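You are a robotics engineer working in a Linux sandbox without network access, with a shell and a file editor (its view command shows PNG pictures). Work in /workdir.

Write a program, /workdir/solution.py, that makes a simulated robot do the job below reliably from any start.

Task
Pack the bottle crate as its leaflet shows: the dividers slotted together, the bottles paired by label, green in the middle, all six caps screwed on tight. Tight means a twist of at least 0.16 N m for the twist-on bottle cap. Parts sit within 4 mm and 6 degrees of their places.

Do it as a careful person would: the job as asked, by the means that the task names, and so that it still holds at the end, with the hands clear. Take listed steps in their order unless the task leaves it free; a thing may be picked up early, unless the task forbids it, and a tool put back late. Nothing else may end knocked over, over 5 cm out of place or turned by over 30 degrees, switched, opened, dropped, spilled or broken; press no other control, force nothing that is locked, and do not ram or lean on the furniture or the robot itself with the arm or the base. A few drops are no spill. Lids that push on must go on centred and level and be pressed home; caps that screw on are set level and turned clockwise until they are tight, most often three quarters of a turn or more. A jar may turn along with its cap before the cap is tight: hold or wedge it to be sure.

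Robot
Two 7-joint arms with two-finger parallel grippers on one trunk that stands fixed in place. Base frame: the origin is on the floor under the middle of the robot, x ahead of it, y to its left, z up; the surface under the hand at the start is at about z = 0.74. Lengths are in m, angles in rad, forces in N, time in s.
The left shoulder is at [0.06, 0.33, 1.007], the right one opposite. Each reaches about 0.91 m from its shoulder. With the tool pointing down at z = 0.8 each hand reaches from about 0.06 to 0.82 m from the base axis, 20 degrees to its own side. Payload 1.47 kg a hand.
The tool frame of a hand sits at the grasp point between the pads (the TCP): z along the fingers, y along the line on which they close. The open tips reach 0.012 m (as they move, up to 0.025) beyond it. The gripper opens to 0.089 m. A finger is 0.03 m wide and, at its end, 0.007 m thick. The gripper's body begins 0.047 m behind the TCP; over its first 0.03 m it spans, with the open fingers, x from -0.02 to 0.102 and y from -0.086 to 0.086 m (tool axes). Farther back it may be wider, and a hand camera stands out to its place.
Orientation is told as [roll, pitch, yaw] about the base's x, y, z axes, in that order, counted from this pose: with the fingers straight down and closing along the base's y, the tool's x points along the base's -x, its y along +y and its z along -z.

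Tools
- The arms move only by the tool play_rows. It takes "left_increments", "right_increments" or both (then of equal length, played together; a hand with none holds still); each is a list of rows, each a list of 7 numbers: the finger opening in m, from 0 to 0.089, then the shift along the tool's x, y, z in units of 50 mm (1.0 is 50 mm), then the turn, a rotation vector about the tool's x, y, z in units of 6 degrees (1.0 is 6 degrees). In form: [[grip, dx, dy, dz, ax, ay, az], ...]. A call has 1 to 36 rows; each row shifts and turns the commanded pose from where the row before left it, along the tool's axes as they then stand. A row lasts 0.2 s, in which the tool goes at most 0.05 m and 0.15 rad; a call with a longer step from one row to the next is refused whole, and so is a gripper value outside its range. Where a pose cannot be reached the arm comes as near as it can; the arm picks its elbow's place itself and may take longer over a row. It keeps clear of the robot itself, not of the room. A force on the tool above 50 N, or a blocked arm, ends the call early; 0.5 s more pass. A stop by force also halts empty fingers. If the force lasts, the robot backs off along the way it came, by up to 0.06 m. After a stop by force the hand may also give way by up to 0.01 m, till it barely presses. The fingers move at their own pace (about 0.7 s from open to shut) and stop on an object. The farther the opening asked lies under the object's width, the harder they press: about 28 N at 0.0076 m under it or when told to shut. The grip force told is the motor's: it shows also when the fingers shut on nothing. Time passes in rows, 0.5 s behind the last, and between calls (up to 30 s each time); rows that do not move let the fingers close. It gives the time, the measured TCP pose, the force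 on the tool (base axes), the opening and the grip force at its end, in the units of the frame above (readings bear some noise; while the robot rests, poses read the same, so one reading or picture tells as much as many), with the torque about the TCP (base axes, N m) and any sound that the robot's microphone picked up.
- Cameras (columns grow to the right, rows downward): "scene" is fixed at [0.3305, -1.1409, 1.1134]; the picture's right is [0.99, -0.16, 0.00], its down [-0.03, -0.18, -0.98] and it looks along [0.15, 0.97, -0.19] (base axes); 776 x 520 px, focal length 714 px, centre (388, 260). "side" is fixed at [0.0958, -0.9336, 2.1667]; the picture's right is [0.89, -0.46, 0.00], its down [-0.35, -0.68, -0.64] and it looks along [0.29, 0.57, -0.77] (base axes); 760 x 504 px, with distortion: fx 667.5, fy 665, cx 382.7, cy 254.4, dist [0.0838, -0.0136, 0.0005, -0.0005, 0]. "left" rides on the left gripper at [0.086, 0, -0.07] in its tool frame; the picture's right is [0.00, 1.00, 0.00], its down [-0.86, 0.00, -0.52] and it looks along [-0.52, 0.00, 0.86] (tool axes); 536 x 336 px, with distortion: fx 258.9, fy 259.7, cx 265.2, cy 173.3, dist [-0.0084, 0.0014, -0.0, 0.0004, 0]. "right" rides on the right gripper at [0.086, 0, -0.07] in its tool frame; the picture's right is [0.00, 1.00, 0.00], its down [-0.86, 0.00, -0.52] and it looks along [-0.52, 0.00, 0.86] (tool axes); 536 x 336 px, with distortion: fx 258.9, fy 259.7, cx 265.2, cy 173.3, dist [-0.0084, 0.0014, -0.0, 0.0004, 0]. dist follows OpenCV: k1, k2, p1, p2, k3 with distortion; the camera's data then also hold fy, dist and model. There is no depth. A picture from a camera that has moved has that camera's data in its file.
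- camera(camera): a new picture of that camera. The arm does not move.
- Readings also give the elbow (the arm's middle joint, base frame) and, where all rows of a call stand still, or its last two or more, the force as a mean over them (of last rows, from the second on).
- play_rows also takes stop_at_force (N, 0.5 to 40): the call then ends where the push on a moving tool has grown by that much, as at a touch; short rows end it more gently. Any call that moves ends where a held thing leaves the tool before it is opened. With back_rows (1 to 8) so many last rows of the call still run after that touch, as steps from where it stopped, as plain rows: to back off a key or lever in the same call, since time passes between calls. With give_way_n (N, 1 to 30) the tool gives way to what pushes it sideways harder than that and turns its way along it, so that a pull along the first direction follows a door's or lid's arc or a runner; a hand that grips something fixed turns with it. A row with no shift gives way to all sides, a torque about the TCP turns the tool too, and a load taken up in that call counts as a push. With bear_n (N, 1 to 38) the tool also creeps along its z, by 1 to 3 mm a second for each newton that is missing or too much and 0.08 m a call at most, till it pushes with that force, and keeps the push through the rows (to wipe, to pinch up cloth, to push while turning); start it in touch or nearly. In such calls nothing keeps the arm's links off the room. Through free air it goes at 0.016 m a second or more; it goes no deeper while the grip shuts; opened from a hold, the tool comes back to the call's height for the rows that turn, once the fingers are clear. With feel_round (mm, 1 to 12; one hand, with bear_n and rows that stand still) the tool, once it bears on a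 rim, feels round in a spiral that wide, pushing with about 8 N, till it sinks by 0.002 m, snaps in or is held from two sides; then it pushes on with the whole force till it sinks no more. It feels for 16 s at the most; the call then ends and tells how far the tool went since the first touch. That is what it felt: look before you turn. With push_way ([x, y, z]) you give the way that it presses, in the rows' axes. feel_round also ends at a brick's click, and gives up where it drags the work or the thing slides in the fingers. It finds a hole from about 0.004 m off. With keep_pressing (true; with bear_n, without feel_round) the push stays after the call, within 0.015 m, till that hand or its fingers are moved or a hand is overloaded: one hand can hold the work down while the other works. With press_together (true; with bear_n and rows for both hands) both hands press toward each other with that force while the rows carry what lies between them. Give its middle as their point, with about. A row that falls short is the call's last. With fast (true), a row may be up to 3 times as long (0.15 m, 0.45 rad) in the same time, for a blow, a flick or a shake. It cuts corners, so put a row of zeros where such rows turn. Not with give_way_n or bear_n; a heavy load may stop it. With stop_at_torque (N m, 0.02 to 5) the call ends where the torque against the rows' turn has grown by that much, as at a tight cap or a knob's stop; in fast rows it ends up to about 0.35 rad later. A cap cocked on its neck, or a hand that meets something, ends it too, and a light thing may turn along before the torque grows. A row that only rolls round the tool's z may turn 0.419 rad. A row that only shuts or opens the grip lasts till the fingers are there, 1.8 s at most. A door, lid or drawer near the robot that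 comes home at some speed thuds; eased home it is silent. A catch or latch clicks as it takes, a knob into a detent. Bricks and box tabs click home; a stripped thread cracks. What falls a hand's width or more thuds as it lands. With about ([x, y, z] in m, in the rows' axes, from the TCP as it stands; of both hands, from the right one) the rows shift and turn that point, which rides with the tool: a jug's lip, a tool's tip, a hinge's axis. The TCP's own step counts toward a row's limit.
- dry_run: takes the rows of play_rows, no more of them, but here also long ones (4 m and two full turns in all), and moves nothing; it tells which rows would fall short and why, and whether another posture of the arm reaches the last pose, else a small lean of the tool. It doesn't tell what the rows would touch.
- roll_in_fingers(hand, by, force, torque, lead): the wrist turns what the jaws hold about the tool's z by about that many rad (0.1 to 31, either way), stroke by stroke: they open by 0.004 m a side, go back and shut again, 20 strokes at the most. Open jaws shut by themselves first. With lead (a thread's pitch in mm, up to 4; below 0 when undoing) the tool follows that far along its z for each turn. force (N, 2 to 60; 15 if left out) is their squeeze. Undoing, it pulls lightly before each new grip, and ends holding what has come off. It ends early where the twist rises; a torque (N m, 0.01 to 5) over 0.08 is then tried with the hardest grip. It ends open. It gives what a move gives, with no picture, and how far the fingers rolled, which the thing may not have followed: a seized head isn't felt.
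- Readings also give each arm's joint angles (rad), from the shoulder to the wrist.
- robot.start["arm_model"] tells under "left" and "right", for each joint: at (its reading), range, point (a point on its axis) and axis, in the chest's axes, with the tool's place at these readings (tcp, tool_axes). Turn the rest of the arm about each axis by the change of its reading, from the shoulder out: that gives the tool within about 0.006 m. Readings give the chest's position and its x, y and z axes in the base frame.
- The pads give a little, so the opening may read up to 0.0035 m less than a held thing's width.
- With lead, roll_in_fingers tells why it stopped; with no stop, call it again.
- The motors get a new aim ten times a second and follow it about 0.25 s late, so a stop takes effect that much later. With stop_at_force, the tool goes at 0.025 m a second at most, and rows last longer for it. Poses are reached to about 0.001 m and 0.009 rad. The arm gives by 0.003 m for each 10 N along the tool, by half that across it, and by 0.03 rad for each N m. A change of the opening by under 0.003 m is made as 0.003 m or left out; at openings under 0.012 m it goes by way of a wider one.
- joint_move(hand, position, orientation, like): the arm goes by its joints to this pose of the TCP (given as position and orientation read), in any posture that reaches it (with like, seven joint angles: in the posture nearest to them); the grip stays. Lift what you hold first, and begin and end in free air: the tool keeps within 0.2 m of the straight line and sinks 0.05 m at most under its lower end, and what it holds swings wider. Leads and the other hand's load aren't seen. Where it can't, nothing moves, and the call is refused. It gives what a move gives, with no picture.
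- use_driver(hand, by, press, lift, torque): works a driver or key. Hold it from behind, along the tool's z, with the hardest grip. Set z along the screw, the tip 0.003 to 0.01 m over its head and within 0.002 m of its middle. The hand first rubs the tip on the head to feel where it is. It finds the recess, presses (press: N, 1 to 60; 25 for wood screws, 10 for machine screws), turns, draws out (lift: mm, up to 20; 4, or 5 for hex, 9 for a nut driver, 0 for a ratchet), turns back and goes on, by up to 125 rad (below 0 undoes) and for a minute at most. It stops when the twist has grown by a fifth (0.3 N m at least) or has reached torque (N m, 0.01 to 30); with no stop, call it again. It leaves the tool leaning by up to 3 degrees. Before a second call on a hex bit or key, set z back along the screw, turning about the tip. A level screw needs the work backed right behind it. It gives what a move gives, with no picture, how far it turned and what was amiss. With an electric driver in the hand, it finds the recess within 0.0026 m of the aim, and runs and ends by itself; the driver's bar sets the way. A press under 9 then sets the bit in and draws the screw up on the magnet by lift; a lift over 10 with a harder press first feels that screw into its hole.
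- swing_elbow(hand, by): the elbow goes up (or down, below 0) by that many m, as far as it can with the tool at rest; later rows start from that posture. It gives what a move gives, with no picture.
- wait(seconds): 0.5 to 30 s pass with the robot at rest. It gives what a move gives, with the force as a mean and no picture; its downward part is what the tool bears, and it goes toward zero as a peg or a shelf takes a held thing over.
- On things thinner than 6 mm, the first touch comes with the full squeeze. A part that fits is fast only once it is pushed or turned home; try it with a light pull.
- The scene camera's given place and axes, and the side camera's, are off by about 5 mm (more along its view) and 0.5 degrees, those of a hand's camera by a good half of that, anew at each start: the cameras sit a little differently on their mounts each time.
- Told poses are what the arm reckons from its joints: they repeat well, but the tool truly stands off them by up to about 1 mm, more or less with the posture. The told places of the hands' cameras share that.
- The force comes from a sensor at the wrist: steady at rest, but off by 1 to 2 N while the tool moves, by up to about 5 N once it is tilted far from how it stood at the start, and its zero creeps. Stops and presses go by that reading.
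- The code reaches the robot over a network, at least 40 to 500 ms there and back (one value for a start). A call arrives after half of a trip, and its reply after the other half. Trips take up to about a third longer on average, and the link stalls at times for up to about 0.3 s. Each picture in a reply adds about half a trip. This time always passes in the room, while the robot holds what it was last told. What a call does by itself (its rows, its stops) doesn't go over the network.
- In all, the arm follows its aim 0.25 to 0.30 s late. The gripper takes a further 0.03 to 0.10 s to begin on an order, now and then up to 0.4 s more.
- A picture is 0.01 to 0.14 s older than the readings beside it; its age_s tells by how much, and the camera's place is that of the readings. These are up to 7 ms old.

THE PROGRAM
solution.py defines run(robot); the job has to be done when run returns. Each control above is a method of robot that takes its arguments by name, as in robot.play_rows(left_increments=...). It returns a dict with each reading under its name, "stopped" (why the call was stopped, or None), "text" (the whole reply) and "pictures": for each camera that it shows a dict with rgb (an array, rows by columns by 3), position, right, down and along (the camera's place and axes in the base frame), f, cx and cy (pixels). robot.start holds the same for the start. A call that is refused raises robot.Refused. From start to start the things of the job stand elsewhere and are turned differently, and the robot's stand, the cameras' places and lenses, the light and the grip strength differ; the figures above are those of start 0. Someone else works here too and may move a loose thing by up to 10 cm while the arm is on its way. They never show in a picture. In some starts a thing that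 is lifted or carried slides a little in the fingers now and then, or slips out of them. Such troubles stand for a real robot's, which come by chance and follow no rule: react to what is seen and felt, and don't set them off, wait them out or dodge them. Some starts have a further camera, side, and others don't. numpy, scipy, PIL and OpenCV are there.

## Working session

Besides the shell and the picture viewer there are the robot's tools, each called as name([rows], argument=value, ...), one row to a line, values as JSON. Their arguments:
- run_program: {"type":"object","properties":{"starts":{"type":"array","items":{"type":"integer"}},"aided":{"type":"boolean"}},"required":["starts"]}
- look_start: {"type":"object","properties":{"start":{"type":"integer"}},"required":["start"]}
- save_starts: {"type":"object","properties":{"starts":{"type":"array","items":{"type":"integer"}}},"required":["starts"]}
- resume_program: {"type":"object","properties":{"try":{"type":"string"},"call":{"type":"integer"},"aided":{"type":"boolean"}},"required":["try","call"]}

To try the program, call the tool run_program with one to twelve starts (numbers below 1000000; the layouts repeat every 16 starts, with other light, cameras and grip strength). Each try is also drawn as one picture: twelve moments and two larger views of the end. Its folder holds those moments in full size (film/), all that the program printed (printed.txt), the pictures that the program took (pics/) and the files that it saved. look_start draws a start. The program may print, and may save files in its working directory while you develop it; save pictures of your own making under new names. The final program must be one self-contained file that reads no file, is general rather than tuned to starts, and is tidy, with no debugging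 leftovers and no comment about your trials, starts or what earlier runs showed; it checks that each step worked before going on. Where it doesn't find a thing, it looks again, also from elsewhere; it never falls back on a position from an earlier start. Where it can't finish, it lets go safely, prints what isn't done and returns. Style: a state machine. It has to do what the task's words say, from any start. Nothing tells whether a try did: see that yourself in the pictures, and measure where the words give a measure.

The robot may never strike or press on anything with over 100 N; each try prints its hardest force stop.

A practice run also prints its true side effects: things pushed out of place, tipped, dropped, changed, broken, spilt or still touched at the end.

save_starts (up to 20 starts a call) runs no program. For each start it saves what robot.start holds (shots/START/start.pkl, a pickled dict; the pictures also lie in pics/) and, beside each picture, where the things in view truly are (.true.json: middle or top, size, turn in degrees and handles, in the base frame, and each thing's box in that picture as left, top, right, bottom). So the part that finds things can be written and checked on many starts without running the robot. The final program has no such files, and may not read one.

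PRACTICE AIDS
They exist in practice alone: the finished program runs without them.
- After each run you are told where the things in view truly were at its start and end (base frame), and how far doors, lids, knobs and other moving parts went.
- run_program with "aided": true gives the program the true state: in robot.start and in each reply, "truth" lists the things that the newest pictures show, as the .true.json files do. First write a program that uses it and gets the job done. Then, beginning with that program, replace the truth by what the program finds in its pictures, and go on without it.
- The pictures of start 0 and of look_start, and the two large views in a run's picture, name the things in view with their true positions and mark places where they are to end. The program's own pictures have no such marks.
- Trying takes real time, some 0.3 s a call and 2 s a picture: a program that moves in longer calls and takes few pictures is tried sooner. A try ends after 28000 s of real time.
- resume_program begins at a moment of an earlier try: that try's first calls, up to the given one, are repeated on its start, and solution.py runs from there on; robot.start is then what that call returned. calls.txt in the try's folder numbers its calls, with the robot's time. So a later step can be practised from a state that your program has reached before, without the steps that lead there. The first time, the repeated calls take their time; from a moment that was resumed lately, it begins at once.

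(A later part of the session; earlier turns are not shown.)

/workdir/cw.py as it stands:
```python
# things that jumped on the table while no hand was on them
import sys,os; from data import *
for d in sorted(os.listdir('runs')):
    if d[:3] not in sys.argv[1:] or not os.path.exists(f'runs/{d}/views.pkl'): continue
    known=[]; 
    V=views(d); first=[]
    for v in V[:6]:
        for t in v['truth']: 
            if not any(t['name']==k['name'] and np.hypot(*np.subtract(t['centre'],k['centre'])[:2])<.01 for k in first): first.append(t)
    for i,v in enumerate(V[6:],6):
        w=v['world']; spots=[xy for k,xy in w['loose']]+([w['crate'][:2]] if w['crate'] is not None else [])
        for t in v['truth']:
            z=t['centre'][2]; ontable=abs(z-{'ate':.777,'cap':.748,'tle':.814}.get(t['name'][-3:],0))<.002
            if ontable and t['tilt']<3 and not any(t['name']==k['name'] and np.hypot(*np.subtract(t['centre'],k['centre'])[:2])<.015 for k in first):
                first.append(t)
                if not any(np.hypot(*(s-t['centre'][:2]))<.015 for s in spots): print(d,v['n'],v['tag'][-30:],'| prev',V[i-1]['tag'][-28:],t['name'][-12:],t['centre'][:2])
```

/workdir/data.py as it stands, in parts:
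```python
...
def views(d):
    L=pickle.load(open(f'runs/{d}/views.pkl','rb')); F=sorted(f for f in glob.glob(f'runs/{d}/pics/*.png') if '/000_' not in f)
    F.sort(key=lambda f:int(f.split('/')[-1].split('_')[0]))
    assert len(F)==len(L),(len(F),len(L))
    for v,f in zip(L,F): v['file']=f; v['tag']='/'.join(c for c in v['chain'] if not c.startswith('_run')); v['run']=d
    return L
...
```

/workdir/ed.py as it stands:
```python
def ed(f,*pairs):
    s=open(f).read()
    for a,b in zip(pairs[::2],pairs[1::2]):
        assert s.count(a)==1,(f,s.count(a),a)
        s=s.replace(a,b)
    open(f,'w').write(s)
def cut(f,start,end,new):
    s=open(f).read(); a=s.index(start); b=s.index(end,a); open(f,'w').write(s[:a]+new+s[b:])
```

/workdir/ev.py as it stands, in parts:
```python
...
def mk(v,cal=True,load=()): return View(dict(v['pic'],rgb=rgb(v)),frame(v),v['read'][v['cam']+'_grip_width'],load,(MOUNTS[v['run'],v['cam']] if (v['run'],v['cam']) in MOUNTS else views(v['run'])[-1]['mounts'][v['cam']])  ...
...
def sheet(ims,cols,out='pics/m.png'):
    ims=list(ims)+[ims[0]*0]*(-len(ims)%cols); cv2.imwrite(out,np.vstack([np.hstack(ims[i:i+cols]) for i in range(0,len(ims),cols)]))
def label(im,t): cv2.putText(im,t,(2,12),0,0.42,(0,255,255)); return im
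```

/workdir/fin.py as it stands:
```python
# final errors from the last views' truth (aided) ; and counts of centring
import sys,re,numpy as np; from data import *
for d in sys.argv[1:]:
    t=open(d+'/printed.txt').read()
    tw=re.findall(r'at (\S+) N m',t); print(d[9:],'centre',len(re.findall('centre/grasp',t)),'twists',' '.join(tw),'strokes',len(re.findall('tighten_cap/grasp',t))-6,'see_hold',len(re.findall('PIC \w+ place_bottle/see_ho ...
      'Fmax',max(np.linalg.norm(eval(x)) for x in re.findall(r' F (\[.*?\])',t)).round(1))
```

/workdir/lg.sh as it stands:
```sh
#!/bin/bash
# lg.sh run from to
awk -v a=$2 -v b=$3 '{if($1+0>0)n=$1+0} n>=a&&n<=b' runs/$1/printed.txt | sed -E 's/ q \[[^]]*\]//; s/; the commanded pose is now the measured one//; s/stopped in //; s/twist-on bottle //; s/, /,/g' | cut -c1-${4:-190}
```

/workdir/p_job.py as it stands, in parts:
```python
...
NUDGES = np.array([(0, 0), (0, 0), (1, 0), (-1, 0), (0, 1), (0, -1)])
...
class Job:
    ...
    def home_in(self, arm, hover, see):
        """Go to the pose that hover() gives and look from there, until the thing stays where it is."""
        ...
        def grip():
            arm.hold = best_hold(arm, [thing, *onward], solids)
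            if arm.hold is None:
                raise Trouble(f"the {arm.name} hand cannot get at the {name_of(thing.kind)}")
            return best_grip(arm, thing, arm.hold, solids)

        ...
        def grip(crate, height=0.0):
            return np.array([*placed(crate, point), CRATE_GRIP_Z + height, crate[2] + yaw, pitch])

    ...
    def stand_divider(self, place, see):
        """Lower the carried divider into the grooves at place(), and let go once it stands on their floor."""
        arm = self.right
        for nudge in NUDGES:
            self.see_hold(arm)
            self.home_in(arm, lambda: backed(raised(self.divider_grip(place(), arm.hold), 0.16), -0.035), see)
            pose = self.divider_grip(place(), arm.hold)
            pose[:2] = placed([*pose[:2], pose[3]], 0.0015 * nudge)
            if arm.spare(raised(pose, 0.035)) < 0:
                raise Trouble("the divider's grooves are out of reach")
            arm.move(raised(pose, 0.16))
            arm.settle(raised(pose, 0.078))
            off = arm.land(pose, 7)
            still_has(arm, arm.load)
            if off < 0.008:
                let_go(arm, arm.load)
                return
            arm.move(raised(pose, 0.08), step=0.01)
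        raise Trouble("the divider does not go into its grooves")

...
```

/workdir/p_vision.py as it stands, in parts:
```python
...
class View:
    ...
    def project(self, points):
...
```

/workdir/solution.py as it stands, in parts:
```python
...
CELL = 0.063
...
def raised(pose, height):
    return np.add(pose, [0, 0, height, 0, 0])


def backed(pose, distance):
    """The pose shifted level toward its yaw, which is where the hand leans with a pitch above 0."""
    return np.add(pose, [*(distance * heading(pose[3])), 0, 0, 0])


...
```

View /workdir/runs/023_start1013/film.png

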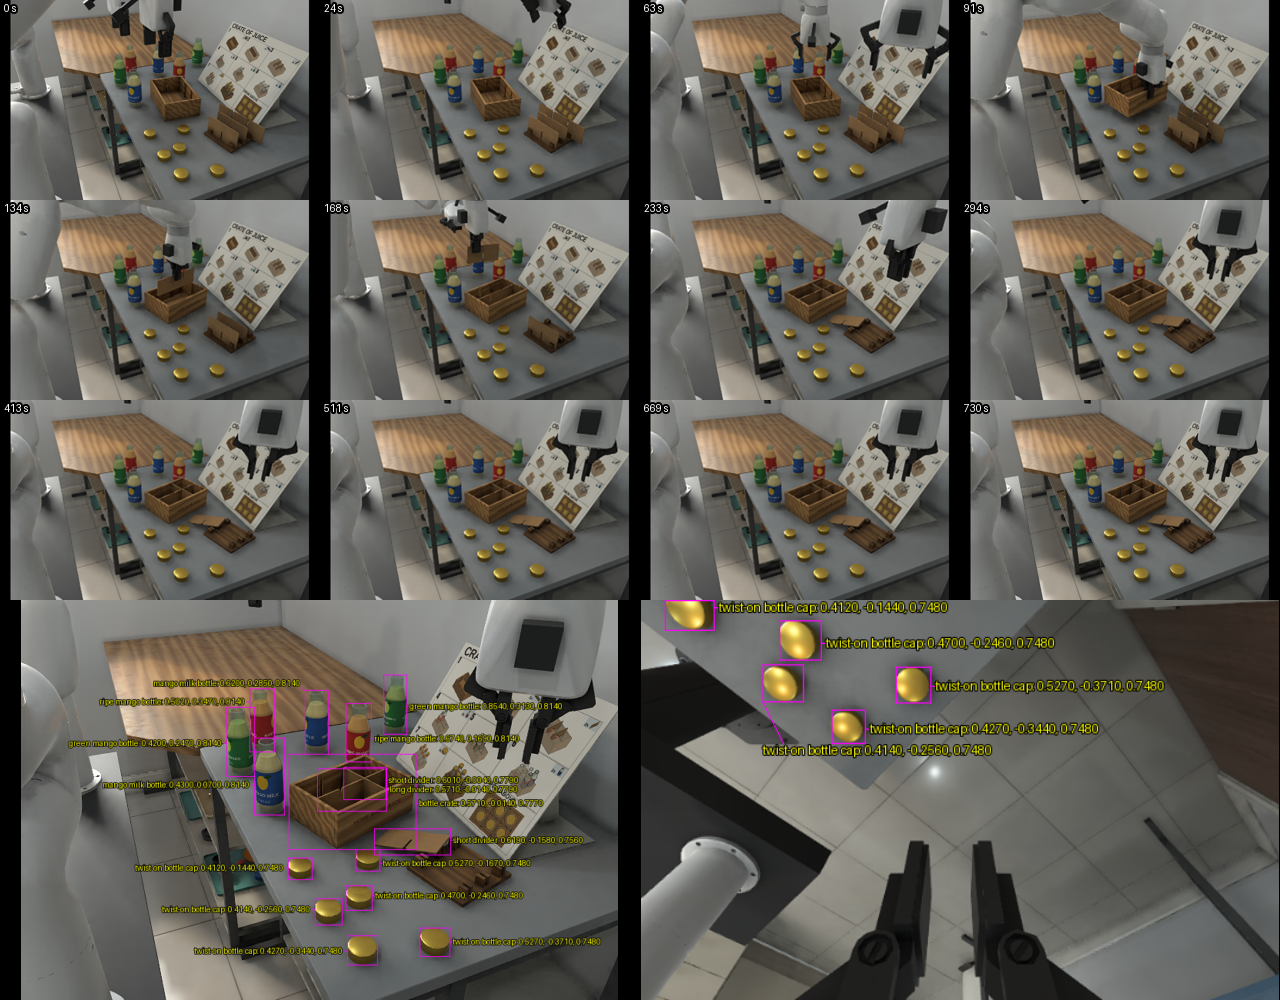

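```bash
cd /workdir && ls runs/023_start1013/pics | grep -E '^1(3|4)' ; cat ev.py; cat data.py; cat p_dev.py; cat prep_drop.py; cat build.sh
```

```text
136_right.json
136_right.png
import sys,os,time,copy; from data import *
exec(open('p_core.py').read()+open('p_vision.py').read())
np.set_printoptions(precision=2,suppress=True,linewidth=200)
RUNS=[d for d in sorted(os.listdir('runs')) if os.path.exists(f'runs/{d}/views.pkl')]
KIND={'ripe mango bottle':'red','green mango bottle':'green','mango milk bottle':'blue','twist-on bottle cap':'cap'}
def frame(v,h=None):
    h=h or v['cam']; r,p,y=v['read'][h+'_orientation']; return np.array(v['read'][h+'_position']),tool_axes(y,p,r)
MOUNTS=pickle.load(open('mounts.pkl','rb')) if os.path.exists('mounts.pkl') else {}
@functools.cache
def cast_of(run,cam):
    v=[v for v in views(run) if v['cam']==cam][0]; return View(dict(v['pic'],rgb=rgb(v)),frame(v),v['read'][cam+'_grip_width'],(),np.zeros(6),None).cast
def mk(v,cal=True,load=()): return View(dict(v['pic'],rgb=rgb(v)),frame(v),v['read'][v['cam']+'_grip_width'],load,(MOUNTS[v['run'],v['cam']] if (v['run'],v['cam']) in MOUNTS else views(v['run'])[-1]['mounts'][v['cam']]) if cal else np.zeros(6),cast_of(v['run'],v['cam']))
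def world(v):
    w=v['world']; return World(crate=w['crate'],rack=w['rack'],racked=w['racked'],fitted=w['fitted'],loose=[Thing(k,xy) for k,xy in w['loose']],stage={k:Stage(s) for k,s in w['stage'].items()})
def draw(view,shape,put,values,others=(),sc=2,crop=None):
    im=cv2.resize(view.picture['rgb'],None,fx=sc,fy=sc,interpolation=cv2.INTER_CUBIC)[...,::-1].copy(); hid=view.cover(others)
    cs,_=cv2.findContours(np.uint8(hid>0),cv2.RETR_LIST,cv2.CHAIN_APPROX_SIMPLE); cv2.drawContours(im,[c*sc for c in cs],-1,(255,255,0),1)
    pts,n,st=evidence(view,shape,lambda p:put(values,p),hid,3); o,w=peaks(st); P=view.project(put(values,pts))
    for p,oo,ww in zip(P,o,w): cv2.circle(im,tuple(int(x) for x in (p+.5)*sc),1,(0,255,0) if ww>.5 and abs(oo)<1.2 else (0,0,255),-1)
    if crop:
        c=(P.mean(0) if len(P) else np.array([268,168]))*sc; im=cv2.getRectSubPix(im,(crop,crop),(float(c[0]),float(c[1])))
    return im
def sheet(ims,cols,out='pics/m.png'):
    ims=list(ims)+[ims[0]*0]*(-len(ims)%cols); cv2.imwrite(out,np.vstack([np.hstack(ims[i:i+cols]) for i in range(0,len(ims),cols)]))
def label(im,t): cv2.putText(im,t,(2,12),0,0.42,(0,255,255)); return im
import pickle,glob,numpy as np,cv2
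import functools
@functools.cache
def views(d):
    L=pickle.load(open(f'runs/{d}/views.pkl','rb')); F=sorted(f for f in glob.glob(f'runs/{d}/pics/*.png') if '/000_' not in f)
    F.sort(key=lambda f:int(f.split('/')[-1].split('_')[0]))
    assert len(F)==len(L),(len(F),len(L))
    for v,f in zip(L,F): v['file']=f; v['tag']='/'.join(c for c in v['chain'] if not c.startswith('_run')); v['run']=d
    return L
def rgb(v): return cv2.imread(v['file'])[...,::-1].copy()


# ---- development logging
import pickle, inspect, copy, time
class Spy:
    def __init__(s,robot):
        s.r=robot; s.start=robot.start; s.Refused=robot.Refused; s.n=0; s.last=robot.start; s.job=None; s.log=[]; s.t0=time.time()
    def chain(s): return [f.function for f in inspect.stack(0)[2:] if f.function not in('run','_run_module_as_main','_run_code','<module>','<lambda>','<listcomp>','play','view','main','call')][:5][::-1]
    def camera(s,camera):
        r=s.r.camera(camera=camera); s.n+=1; j=s.job; w=j.world
        p=dict(r['pictures'][camera]); p.pop('rgb')
        s.log.append(dict(n=s.n,cam=camera,chain=s.chain(),pic=p,truth=r.get('truth'),read={k:v for k,v in s.last.items() if k not in('pictures','text','truth','arm_model')},
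            world=dict(crate=w.crate,rack=w.rack,racked=list(w.racked),fitted=w.fitted,loose=[(t.kind,t.xy) for t in w.loose],stage={k:int(v) for k,v in w.stage.items()}),
            carried=j.left.load or j.right.load,loads={a.name:(a.load,a.hold) for a in j.arms},mounts=dict(j.eyes.mounts)))
        pickle.dump(s.log,open('views.pkl','wb'))
        extra=''
        if r.get('truth') and s.last[camera+'_grasp_force']>5:
            P,R=getattr(j,camera).frame()
            t=min(r['truth'],key=lambda t:np.linalg.norm(t['centre']-P)); extra=f"held? {t['name']} {np.round((t['centre']-P)@R*1000,1)} tilt {t['tilt']}"
        print(s.n,'PIC',camera,'/'.join(s.chain()),extra)
        return r
    def __getattr__(s,name):
        def call(**k):
            s.n+=1; r=getattr(s.r,name)(**k); s.last=r
            h=k.get('hand') or ('left' if 'left_increments' in k else 'right')
            txt=' | '.join(l for l in r['text'].split('\n') if not l.startswith(('left_','right_','chest','clock')) and 'joints allow' not in l)
            txt=txt.replace("the force on the tool changed by as much as was asked; the commanded pose now lies on the row's line, as far along as the tool got",'TOUCH')
            print(s.n,'%.0f'%r['clock'],'/'.join(s.chain()),h[0].upper(),r[h+'_position'],np.round(np.degrees(r[h+'_orientation'])).astype(int).tolist(),'F',r[h+'_ft_force'],'T',r[h+'_torque'],'w',r[h+'_grip_width'],r[h+'_grasp_force'],'q',np.round(r[h+'_joint angles'],1).tolist(),txt[:260])
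            return r
        return call
def _truth_err(j,spy,values):
    T=spy.log[-1]['truth']
    if not T or values[0]<0.2: return ''
    t=min(T,key=lambda t:dist(t['centre'],values)); return f"{t['name']} err {np.round((values[:2]-t['centre'][:2])*1e3,1)}"
def run(robot):
    _req=Fit.require
    def req(s,support,what):
        print('   FIT',what,np.round(s.values,4),'sup %.2f doubt %.2f'%(s.support,s.doubt[:2].max()*1e3),_truth_err(spy.job,spy,s.values)); return _req(s,support,what)
    Fit.require=req
    spy=Spy(robot); spy.job=Job(spy)
    if 'PREP' in globals(): PREP(spy.job)
    spy.job.run()
    print(' '*2200+'troubles',dict(spy.job.troubles),'calls',spy.n,'pics',len(spy.log),'clock',spy.last['clock'],'real %.0f'%(time.time()-spy.t0))

def PREP(j):
    d=j.decide; done=[]
    def decide():
        s=d()
        if s is not State.TAKE_CAP or len(done)>=3: return s
        w=j.world; a=j.right; rng=np.random.default_rng(int(w.crate[0]*1e7)+len(done)); done.append(1)
        if j.take_cap() is not State.START_CAP: return State.DECIDE
        kind=int(rng.integers(4)) if len(done)==1 else 9; print('DROP kind',kind)
        if kind==0:   # against the crate's wall
            t=Thing('cap',placed(w.crate,[rng.uniform(-.08,0),-CRATE_HALF[1]-.0225])); p=best_grip(a,t,CAP_HOLDS[5],w.solids())
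            if p is not None: a.travel(raised(p,.17)); a.blocked(raised(p,.012),4)
        elif kind==1: # on the rack's edge
            xy=placed(w.rack,[-.062-rng.uniform(-.012,.012),rng.uniform(-.015,.015)]); p=np.array([*xy,.785,a.yaws(xy,w.rack[2],np.pi)[0],0]); a.travel(raised(p,.15)); a.blocked(p,4)
        elif kind==2: # on its edge
            xy=np.array([.46,-.27]); a.face_inward(); a.move([*xy,.9,-np.pi/2,1.4]); a.blocked(np.array([*xy,.785,-np.pi/2,1.4]),5)
        else:
            xy=a.pose[:2]+rng.uniform(0,.45)*(w.crate[:2]-a.pose[:2]); p=np.array([*xy,.94,a.easy_yaw(xy)+rng.uniform(-1,1),rng.uniform(.4,1.0)]); a.travel(p)
        a.jaws(.06); a.load=None; a.adopt(); a.move(raised(a.pose,.04),step=.01)
        return State.RECOVER
    j.decide=decide
    t=j.tighten_cap; j.tighten_cap=lambda: State.GIVE_UP if j.world.progress()>16 else t()
#!/bin/bash
# build.sh truth|dev|final
case $1 in
truth) cat p_core.py p_truth.py p_job.py p_dev.py $2 > solution.py;;
dev) cat p_core.py p_vision.py p_job.py p_dev.py $2 > solution.py;;
final) cat p_core.py p_vision.py p_job.py > solution.py;;
esac
python3 -c "import solution"
```

```bash
cd /workdir && python cw.py 023 2>&1 | tail -20; python fin.py runs/023_* | cut -c1-200; ./lg.sh 023_start2 238 241 200; ./lg.sh 023_start6 50 56 200; grep -l "left the" runs/*/printed.txt | wc -l; ls runs | wc -l; grep -hE "^[A-Z_]+: .*(left the)" runs/*/printed.txt | sed -E 's/stopped in row [0-9]+ //' | cut -c1-60 | sort | uniq -c
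```

```text
023_start1011 64 survey/look_down | prev set_crate/home_in bottle crate [0.554, 0.015]
023_start2 162 divider/stand_divider/see_hold | prev take_divider/look_down n bottle cap [0.583, -0.228]
023_start5 282 take_cap/take | prev take_cap/take/home_in n bottle cap [0.401, -0.206]
start1001 centre 0 twists 0.38 0.26 0.30 0.32 0.31 0.44 strokes 7 see_hold 0 caplooks 6 leant 0 Fmax 5.3
start1002 centre 1 twists 0.27 0.35 0.31 0.36 0.26 0.32 strokes 7 see_hold 1 caplooks 6 leant 0 Fmax 6.1
start1011 centre 3 twists 0.26 0.27 0.39 0.36 0.29 0.40 strokes 6 see_hold 0 caplooks 6 leant 0 Fmax 6.1
start1012 centre 1 twists 0.26 0.28 0.30 0.31 0.27 0.35 strokes 6 see_hold 0 caplooks 6 leant 0 Fmax 5.7
start1013 centre 0 twists  strokes -6 see_hold 0 caplooks 0 leant 0 Fmax 3.3
start1015 centre 0 twists 0.36 0.36 0.38 0.30 0.29 0.27 strokes 7 see_hold 0 caplooks 6 leant 0 Fmax 5.4
start1019 centre 0 twists 0.32 0.30 0.28 0.36 0.30 0.29 strokes 6 see_hold 0 caplooks 6 leant 0 Fmax 6.8
start15 centre 2 twists 0.33 0.43 0.33 0.30 0.28 0.27 strokes 6 see_hold 0 caplooks 6 leant 0 Fmax 5.0
start2 centre 1 twists 0.26 0.37 0.37 0.31 0.33 0.30 strokes 6 see_hold 0 caplooks 6 leant 0 Fmax 6.2
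start3 centre 0 twists 0.45 0.32 0.33 0.28 0.30 0.33 strokes 6 see_hold 0 caplooks 6 leant 0 Fmax 5.7
start5 centre 2 twists 0.32 0.29 0.35 0.32 0.30 0.33 strokes 6 see_hold 1 caplooks 6 leant 0 Fmax 5.4
start6 centre 1 twists 0.28 0.28 0.31 0.37 0.35 0.33 strokes 6 see_hold 0 caplooks 9 leant 0 Fmax 5.2
238 442 take_bottle/take/lift/move L [0.9152,0.3518,0.9093] [0,55,164] F [-0.5,-0.7,-4.0] T [0.05,0.0,0.1] w 0.0325 23.0 
239 447 place_bottle/home_in/travel/move L [0.5573,0.031,1.0676] [0,55,-176] F [-0.8,-0.6,-4.1] T [0.03,-0.04,0.07] w 0.0325 22.8 
240 PIC left place_bottle/home_in held? green mango bottle [-60.1  -1.1  56.5] tilt 0
   FIT crate [ 0.5684  0.0014 -0.0026] sup 0.00 doubt 14.00 bottle crate err [-0.6 -1.6]
PLACE_BOTTLE: the crate is not seen
241 450 recover/clear_hands/park/travel/move L [0.5501,0.419,1.0798] [0,55,-176] F [-1.0,-0.7,-4.0] T [0.05,-0.05,0.08] w 0.0325 23.8 
50 93 shift/take/reach_down/settle/move R [0.4147,0.0837,0.8014] [0,0,-134] F [0.3,0.6,-0.3] T [-0.09,0.04,0.0] w 0.054 0.1 
51 96 take/reach_down/blocked/<genexpr>/move R [0.4148,0.0833,0.7665] [0,0,-134] F [0.4,0.7,-0.4] T [-0.1,0.05,0.0] w 0.054 0.0 
52 97 set_crate/shift/take/grasp/jaws R [0.4149,0.0834,0.7669] [0,0,-134] F [0.3,0.8,-0.2] T [-0.13,0.05,0.0] w 0.04 27.8 
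53 100 set_crate/shift/take/lift/move R [0.4153,0.0839,0.7824] [0,0,-134] F [0.2,0.7,-0.6] T [-0.1,0.04,0.0] w 0.04 27.7 
54 102 set_crate/shift/stand/travel/move R [0.4177,0.1124,0.9505] [0,0,-123] F [0.5,0.8,-0.3] T [-0.13,0.06,-0.01] w 0.0 22.7 heard: thud | row 8 (right hand): the held thing left the tool
SET_CRATE: row 8 (right hand): the held thing left the tool
55 103 recover/clear_hands/jaws R [0.4176,0.1126,0.9504] [0,0,-123] F [0.2,0.7,-0.3] T [-0.11,0.02,0.0] w 0.012 0.1 
56 108 recover/clear_hands/park/travel/move R [0.5503,-0.4186,1.0801] [0,0,-123] F [0.1,0.7,-0.5] T [-0.1,0.02,0.0] w 0.012 0.1 
28
80
     11 FIT_DIVIDER: (right hand): the held thing left the tool; the
      8 PLACE_BOTTLE: (left hand): the held thing left the tool; the
      2 PUT_DOWN: (right hand): the held thing left the tool; the co
      3 RECOVER: (right hand): the held thing left the tool; the com
      4 SET_CRATE: (right hand): the held thing left the tool; the c
      6 START_CAP: (right hand): the held thing left the tool; the c
      2 TAKE_BOTTLE: the green bottle has left the fingers
      3 TAKE_DIVIDER: (right hand): the held thing left the tool; th/workdir/fin.py:5: SyntaxWarning: invalid escape sequence '\w'
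  tw=re.findall(r'at (\S+) N m',t); print(d[9:],'centre',len(re.findall('centre/grasp',t)),'twists',' '.join(tw),'strokes',len(re.findall('tighten_cap/grasp',t))-6,'see_hold',len(re.findall('PIC \w+ place_bottle/see_hold',t)),'caplooks',len(re.findall('PIC \w+ start_cap ',t)),'leant',t.count('leant'),
/workdir/fin.py:5: SyntaxWarning: invalid escape sequence '\w'
  tw=re.findall(r'at (\S+) N m',t); print(d[9:],'centre',len(re.findall('centre/grasp',t)),'twists',' '.join(tw),'strokes',len(re.findall('tighten_cap/grasp',t))-6,'see_hold',len(re.findall('PIC \w+ place_bottle/see_hold',t)),'caplooks',len(re.findall('PIC \w+ start_cap ',t)),'leant',t.count('leant'),
```

```bash
cd /workdir && grep -cE "^(FIT_DIVIDER|RECOVER|PUT_DOWN): .*(left the)" runs/*/printed.txt | grep -v ':0'; ls runs/023_start2/pics | head -80 | tr '\n' ' '; cat > t1.py <<'E'
from ev import *
V=views('023_start2'); vs=[v for v in V if 225<v['n']<300 and 'place_bottle' in v['tag']]
print([(v['n'],v['tag'],v['file']) for v in vs])
sheet([label(rgb(v)[...,::-1].copy(),str(v['n'])) for v in vs[:4]],2)
E
python t1.py; ./lg.sh 023_start2 262 300 170 | grep -E "FIT|PIC|take/grasp"
```

```text
runs/014_start8/printed.txt:1
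runs/017_start12/printed.txt:2
runs/017_start130/printed.txt:2
runs/017_start147/printed.txt:1
runs/017_start166/printed.txt:1
runs/017_start185/printed.txt:1
runs/017_start219/printed.txt:1
runs/017_start237/printed.txt:2
runs/017_start7/printed.txt:2
runs/017_start8/printed.txt:1
runs/019_start514/printed.txt:1
runs/023_start1013/printed.txt:1
000_left.json 000_left.png 000_right.json 000_right.png 000_scene.json 000_scene.png 000_side.json 000_side.png 005_left.json 005_left.png 007_left.json 007_left.png 010_left.json 010_left.png 015_right.json 015_right.png 018_right.json 018_right.png 020_right.json 020_right.png 023_right.json 023_right.png 025_right.json 025_right.png 028_right.json 028_right.png 031_right.json 031_right.png 033_right.json 033_right.png 035_right.json 035_right.png 041_left.json 041_left.png 043_left.json 043_left.png 046_left.json 046_left.png 048_left.json 048_left.png 050_left.json 050_left.png 053_left.json 053_left.png 059_right.json 059_right.png 061_right.json 061_right.png 078_right.json 078_right.png 080_right.json 080_right.png 097_right.json 097_right.png 110_right.json 110_right.png 112_right.json 112_right.png 124_right.json 124_right.png 136_left.json 136_left.png 140_right.json 140_right.png 155_right.json 155_right.png 166_left.json 166_left.png 170_right.json 170_right.png 185_right.json 185_right.png 196_left.json 196_left.png 200_right.json 200_right.png 217_left.json 217_left.png 223_left.json 223_left.png [(228, 'place_bottle/leave_in_cell', 'runs/023_start2/pics/268_left.png'), (240, 'place_bottle/home_in', 'runs/023_start2/pics/281_left.png'), (271, 'place_bottle/home_in', 'runs/023_start2/pics/314_left.png'), (279, 'place_bottle/leave_in_cell', 'runs/023_start2/pics/323_left.png'), (287, 'place_bottle/home_in', 'runs/023_start2/pics/331_left.png'),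 (295, 'place_bottle/leave_in_cell', 'runs/023_start2/pics/339_left.png')]
265 PIC left take_bottle/take/home_in 
   FIT green bottle [0.553  0.3986] sup 0.60 doubt 0.14 green mango bottle err [-0.  -0.4]
268 501 take_bottle/take/grasp/jaws L [0.5479,0.401,0.8883] [0,20,153] F [0.6,0.1,0.2] T [0.02,0.06,0.01] w 0.0332 22.4 
271 PIC left place_bottle/home_in held? green mango bottle [-20.6  -0.8  71. ] tilt 1
   FIT crate [ 0.5683  0.0014 -0.0021] sup 0.93 doubt 0.24 bottle crate err [-0.7 -1.6]
279 PIC left place_bottle/leave_in_cell 
   FIT green bottle in cell (0,1) [0.5683 0.032 ] sup 0.94 doubt 0.14 green mango bottle err [-0.7 -1. ]
281 PIC left take_bottle/take/home_in 
   FIT blue bottle [0.5347 0.1913] sup 0.64 doubt 0.15 mango milk bottle err [-0.3 -0.7]
284 526 take_bottle/take/grasp/jaws L [0.5304,0.1929,0.8888] [0,20,164] F [0.8,0.6,2.1] T [0.07,-0.01,0.04] w 0.0329 23.1 
287 PIC left place_bottle/home_in held? mango milk bottle [-20.6  -0.8  71.8] tilt 1
   FIT crate [ 0.5681  0.0016 -0.0018] sup 0.94 doubt 0.32 bottle crate err [-0.9 -1.4]
295 PIC left place_bottle/leave_in_cell 
   FIT blue bottle in cell (-1,-1) [ 0.5065 -0.0275] sup 0.94 doubt 0.14 mango milk bottle err [-0.5 -0.5]
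299 PIC left take_bottle/take/home_in 
   FIT blue bottle [0.6806 0.3308] sup 0.79 doubt 0.12 mango milk bottle err [-0.4 -1.2]
```

View /workdir/pics/m.png

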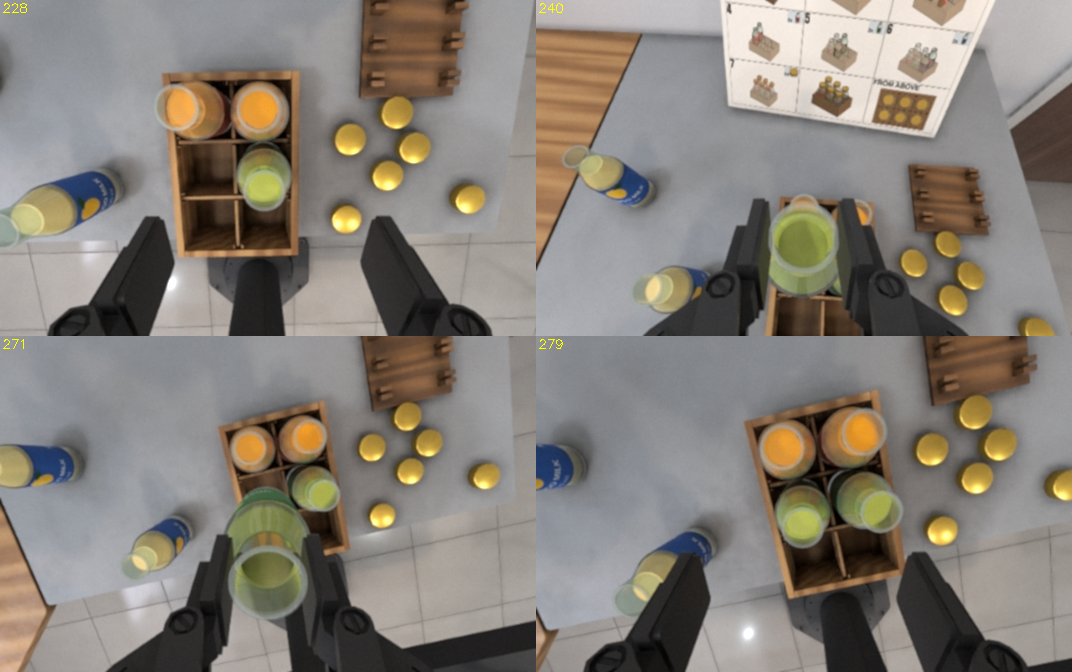

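```bash
cd /workdir && for r in 014_start8 019_start514 017_start12 017_start147; do grep -B1 -E "^(FIT_DIVIDER|RECOVER|PUT_DOWN): .*(left the)" runs/$r/printed.txt | sed -E 's/ q \[[^]]*\]//' | cut -c1-230 | head -1; done; grep -h "take/lift/move L" runs/*/printed.txt | grep take_bottle | sed -E 's/.*\] \[[-0-9]+, ([-0-9]+), [-0-9]+\] F.*/\1/' | sort -n | uniq -c | tr '\n' ';'; grep -hA1 "PIC left place_bottle/home_in" runs/02*/printed.txt runs/019*/printed.txt| grep -oE "bottle \[ *-?[0-9.]+|sup [0-9.]+ doubt [0-9.]+" | paste - - | sed 's/bottle \[//' | sort -n | head -20
```

```text
539 957 put_down/stand/travel/move R [0.5131, -0.2843, 0.9828] [1, 6, -178] F [-0.1, -0.1, 0.3] T [-0.02, -0.02, 0.01] w 0.0 16.2 heard: thud | stopped in row 5 (right hand): the held thing left the tool; the commanded pose is now
130 238 fit_divider/stand_divider/see_hold/travel/move R [0.6947, -0.2252, 0.9803] [0, 0, -96] F [0.0, 0.1, -0.3] T [-0.01, 0.0, 0.02] w 0.0 22.4 stopped in row 6 (right hand): the held thing left the tool; the commanded pose is n
135 245 fit_divider/divider_seated/move R [0.539, -0.0296, 0.8639] [0, 0, -90] F [-0.1, 0.0, 0.1] T [-0.01, 0.0, 0.0] w 0.0021 0.1 stopped in row 1 (right hand): the held thing left the tool; the commanded pose is now the measured
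155 306 fit_divider/divider_seated/move R [0.5333, -0.0089, 0.8635] [0, 0, -90] F [0.1, 0.1, 0.3] T [-0.03, 0.04, -0.01] w 0.0021 0.0 stopped in row 1 (right hand): the held thing left the tool; the commanded pose is now the measu
      2 19;    312 20;     11 25;      4 30;     16 35;      3 45;      4 55;-60.4	sup 0.79 doubt 0.96
-60.1	sup 0.00 doubt 14.00
-59.3	sup 0.73 doubt 0.71
-48.5	sup 0.90 doubt 0.56
-48.4	sup 0.91 doubt 0.56
-46.9	sup 0.84 doubt 0.47
-41.9	sup 0.92 doubt 0.27
-41.1	sup 0.93 doubt 0.27
-39.5	sup 0.92 doubt 0.30
-38.6	sup 0.85 doubt 0.54
-37.5	sup 0.86 doubt 0.35
-37.4	sup 0.94 doubt 0.26
-37.3	sup 0.89 doubt 0.34
-36.8	sup 0.94 doubt 0.28
-35.9	sup 0.84 doubt 0.45
-34.6	sup 0.91 doubt 0.56
-31.8	sup 0.90 doubt 0.33
-26.5	sup 0.91 doubt 0.42
-26.2	sup 0.92 doubt 0.27
-25.9	sup 0.96 doubt 0.20
```

```bash
cd /workdir && cat > t1.py <<'E'
from ev import *
V=views('023_start1013'); vs=[v for v in V if 130<v['n']<144]
print([t for t in vs[-1]['truth'] if 'divider' in t['name']])
c=np.array([0.619,-0.158,0.756]); ims=[]
for v in vs:
    w=mk(v); p=w.project(c); im=cv2.getRectSubPix(rgb(v)[...,::-1].copy(),(180,180),(float(p[0]),float(p[1]))); ims.append(label(cv2.resize(im,None,fx=2,fy=2,interpolation=cv2.INTER_CUBIC),str(v['n'])))
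for v in [v for v in V if 'see_hold' in v['tag']][:2]:
    ims.append(cv2.resize(rgb(v)[...,::-1][0:336,100:436],(360,360)))
sheet(ims,4)
E
python t1.py
```

```text
[{'name': 'long divider', 'centre': [0.571, -0.014, 0.779], 'size': [0.184, 0.003, 0.062], 'yaw': 17.0, 'tilt': 0, 'foot_top_z': [0.748, 0.81]}, {'name': 'short divider', 'centre': [0.619, -0.158, 0.756], 'size': [0.121, 0.003, 0.062], 'yaw': -57.0, 'tilt': 90, 'foot_top_z': [0.74, 0.773]}, {'name': 'short divider', 'centre': [0.601, -0.004, 0.779], 'size': [0.121, 0.003, 0.062], 'yaw': 107.0, 'tilt': 0, 'foot_top_z': [0.748, 0.81]}]
```

View /workdir/pics/m.png

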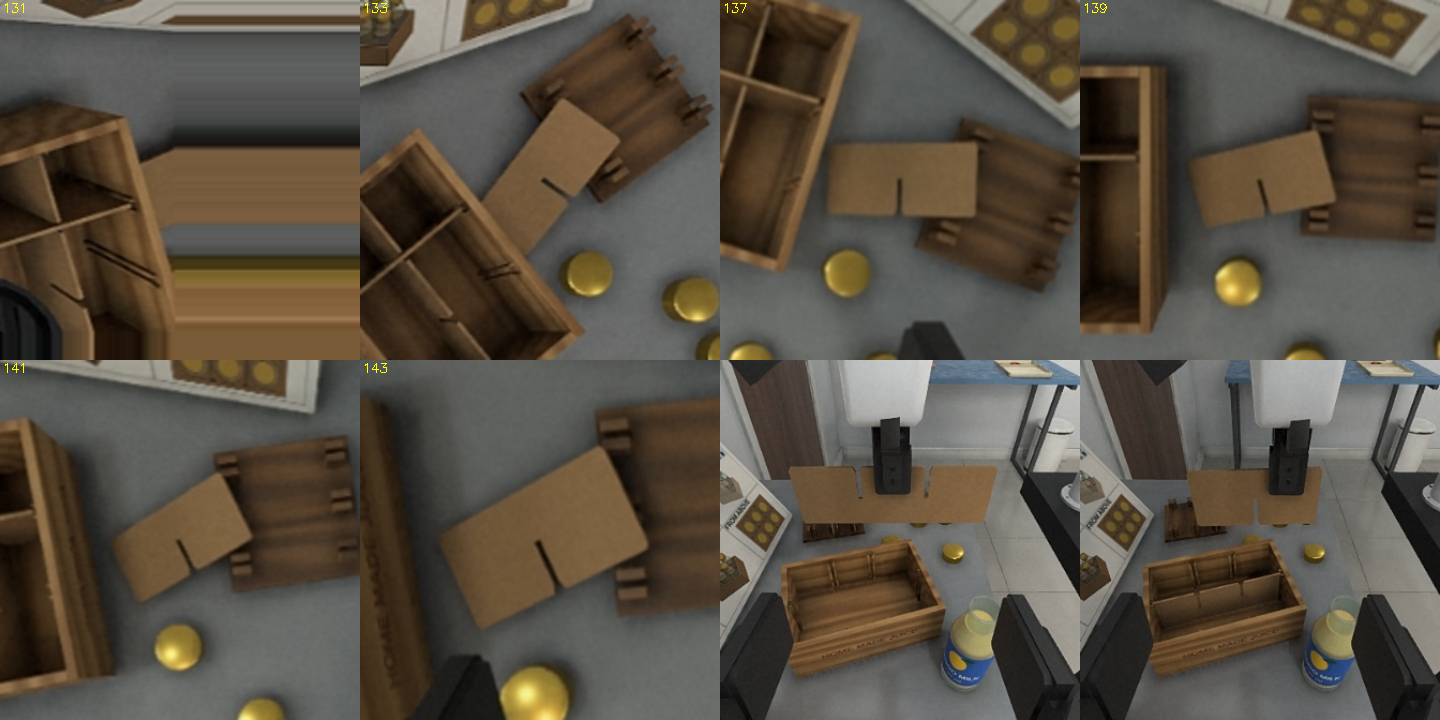

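```bash
cd /workdir && python - <<'E'
from ed import *
ed('p_job.py','''        for nudge in NUDGES:
            self.home_in(arm, lambda: raised(grip(), 0.165), self.see_crate)
''','''        # A hand that leans far hides the crate, except from over its near end.
        back = (cell[0] + 1) * CELL if arm.hold[2] > 0.7 else 0
        for nudge in NUDGES:
            self.home_in(arm, lambda: backed(raised(grip(), 0.165), back), self.see_crate)
''')
E
./build.sh final && awk 'length>120' solution.py | wc -l; wc -l solution.py; cp p_*.py bak/; df -h . | tail -1
```

```text
0
1680 solution.py
/dev/vda        252G  4.0G   78G   5% /
```

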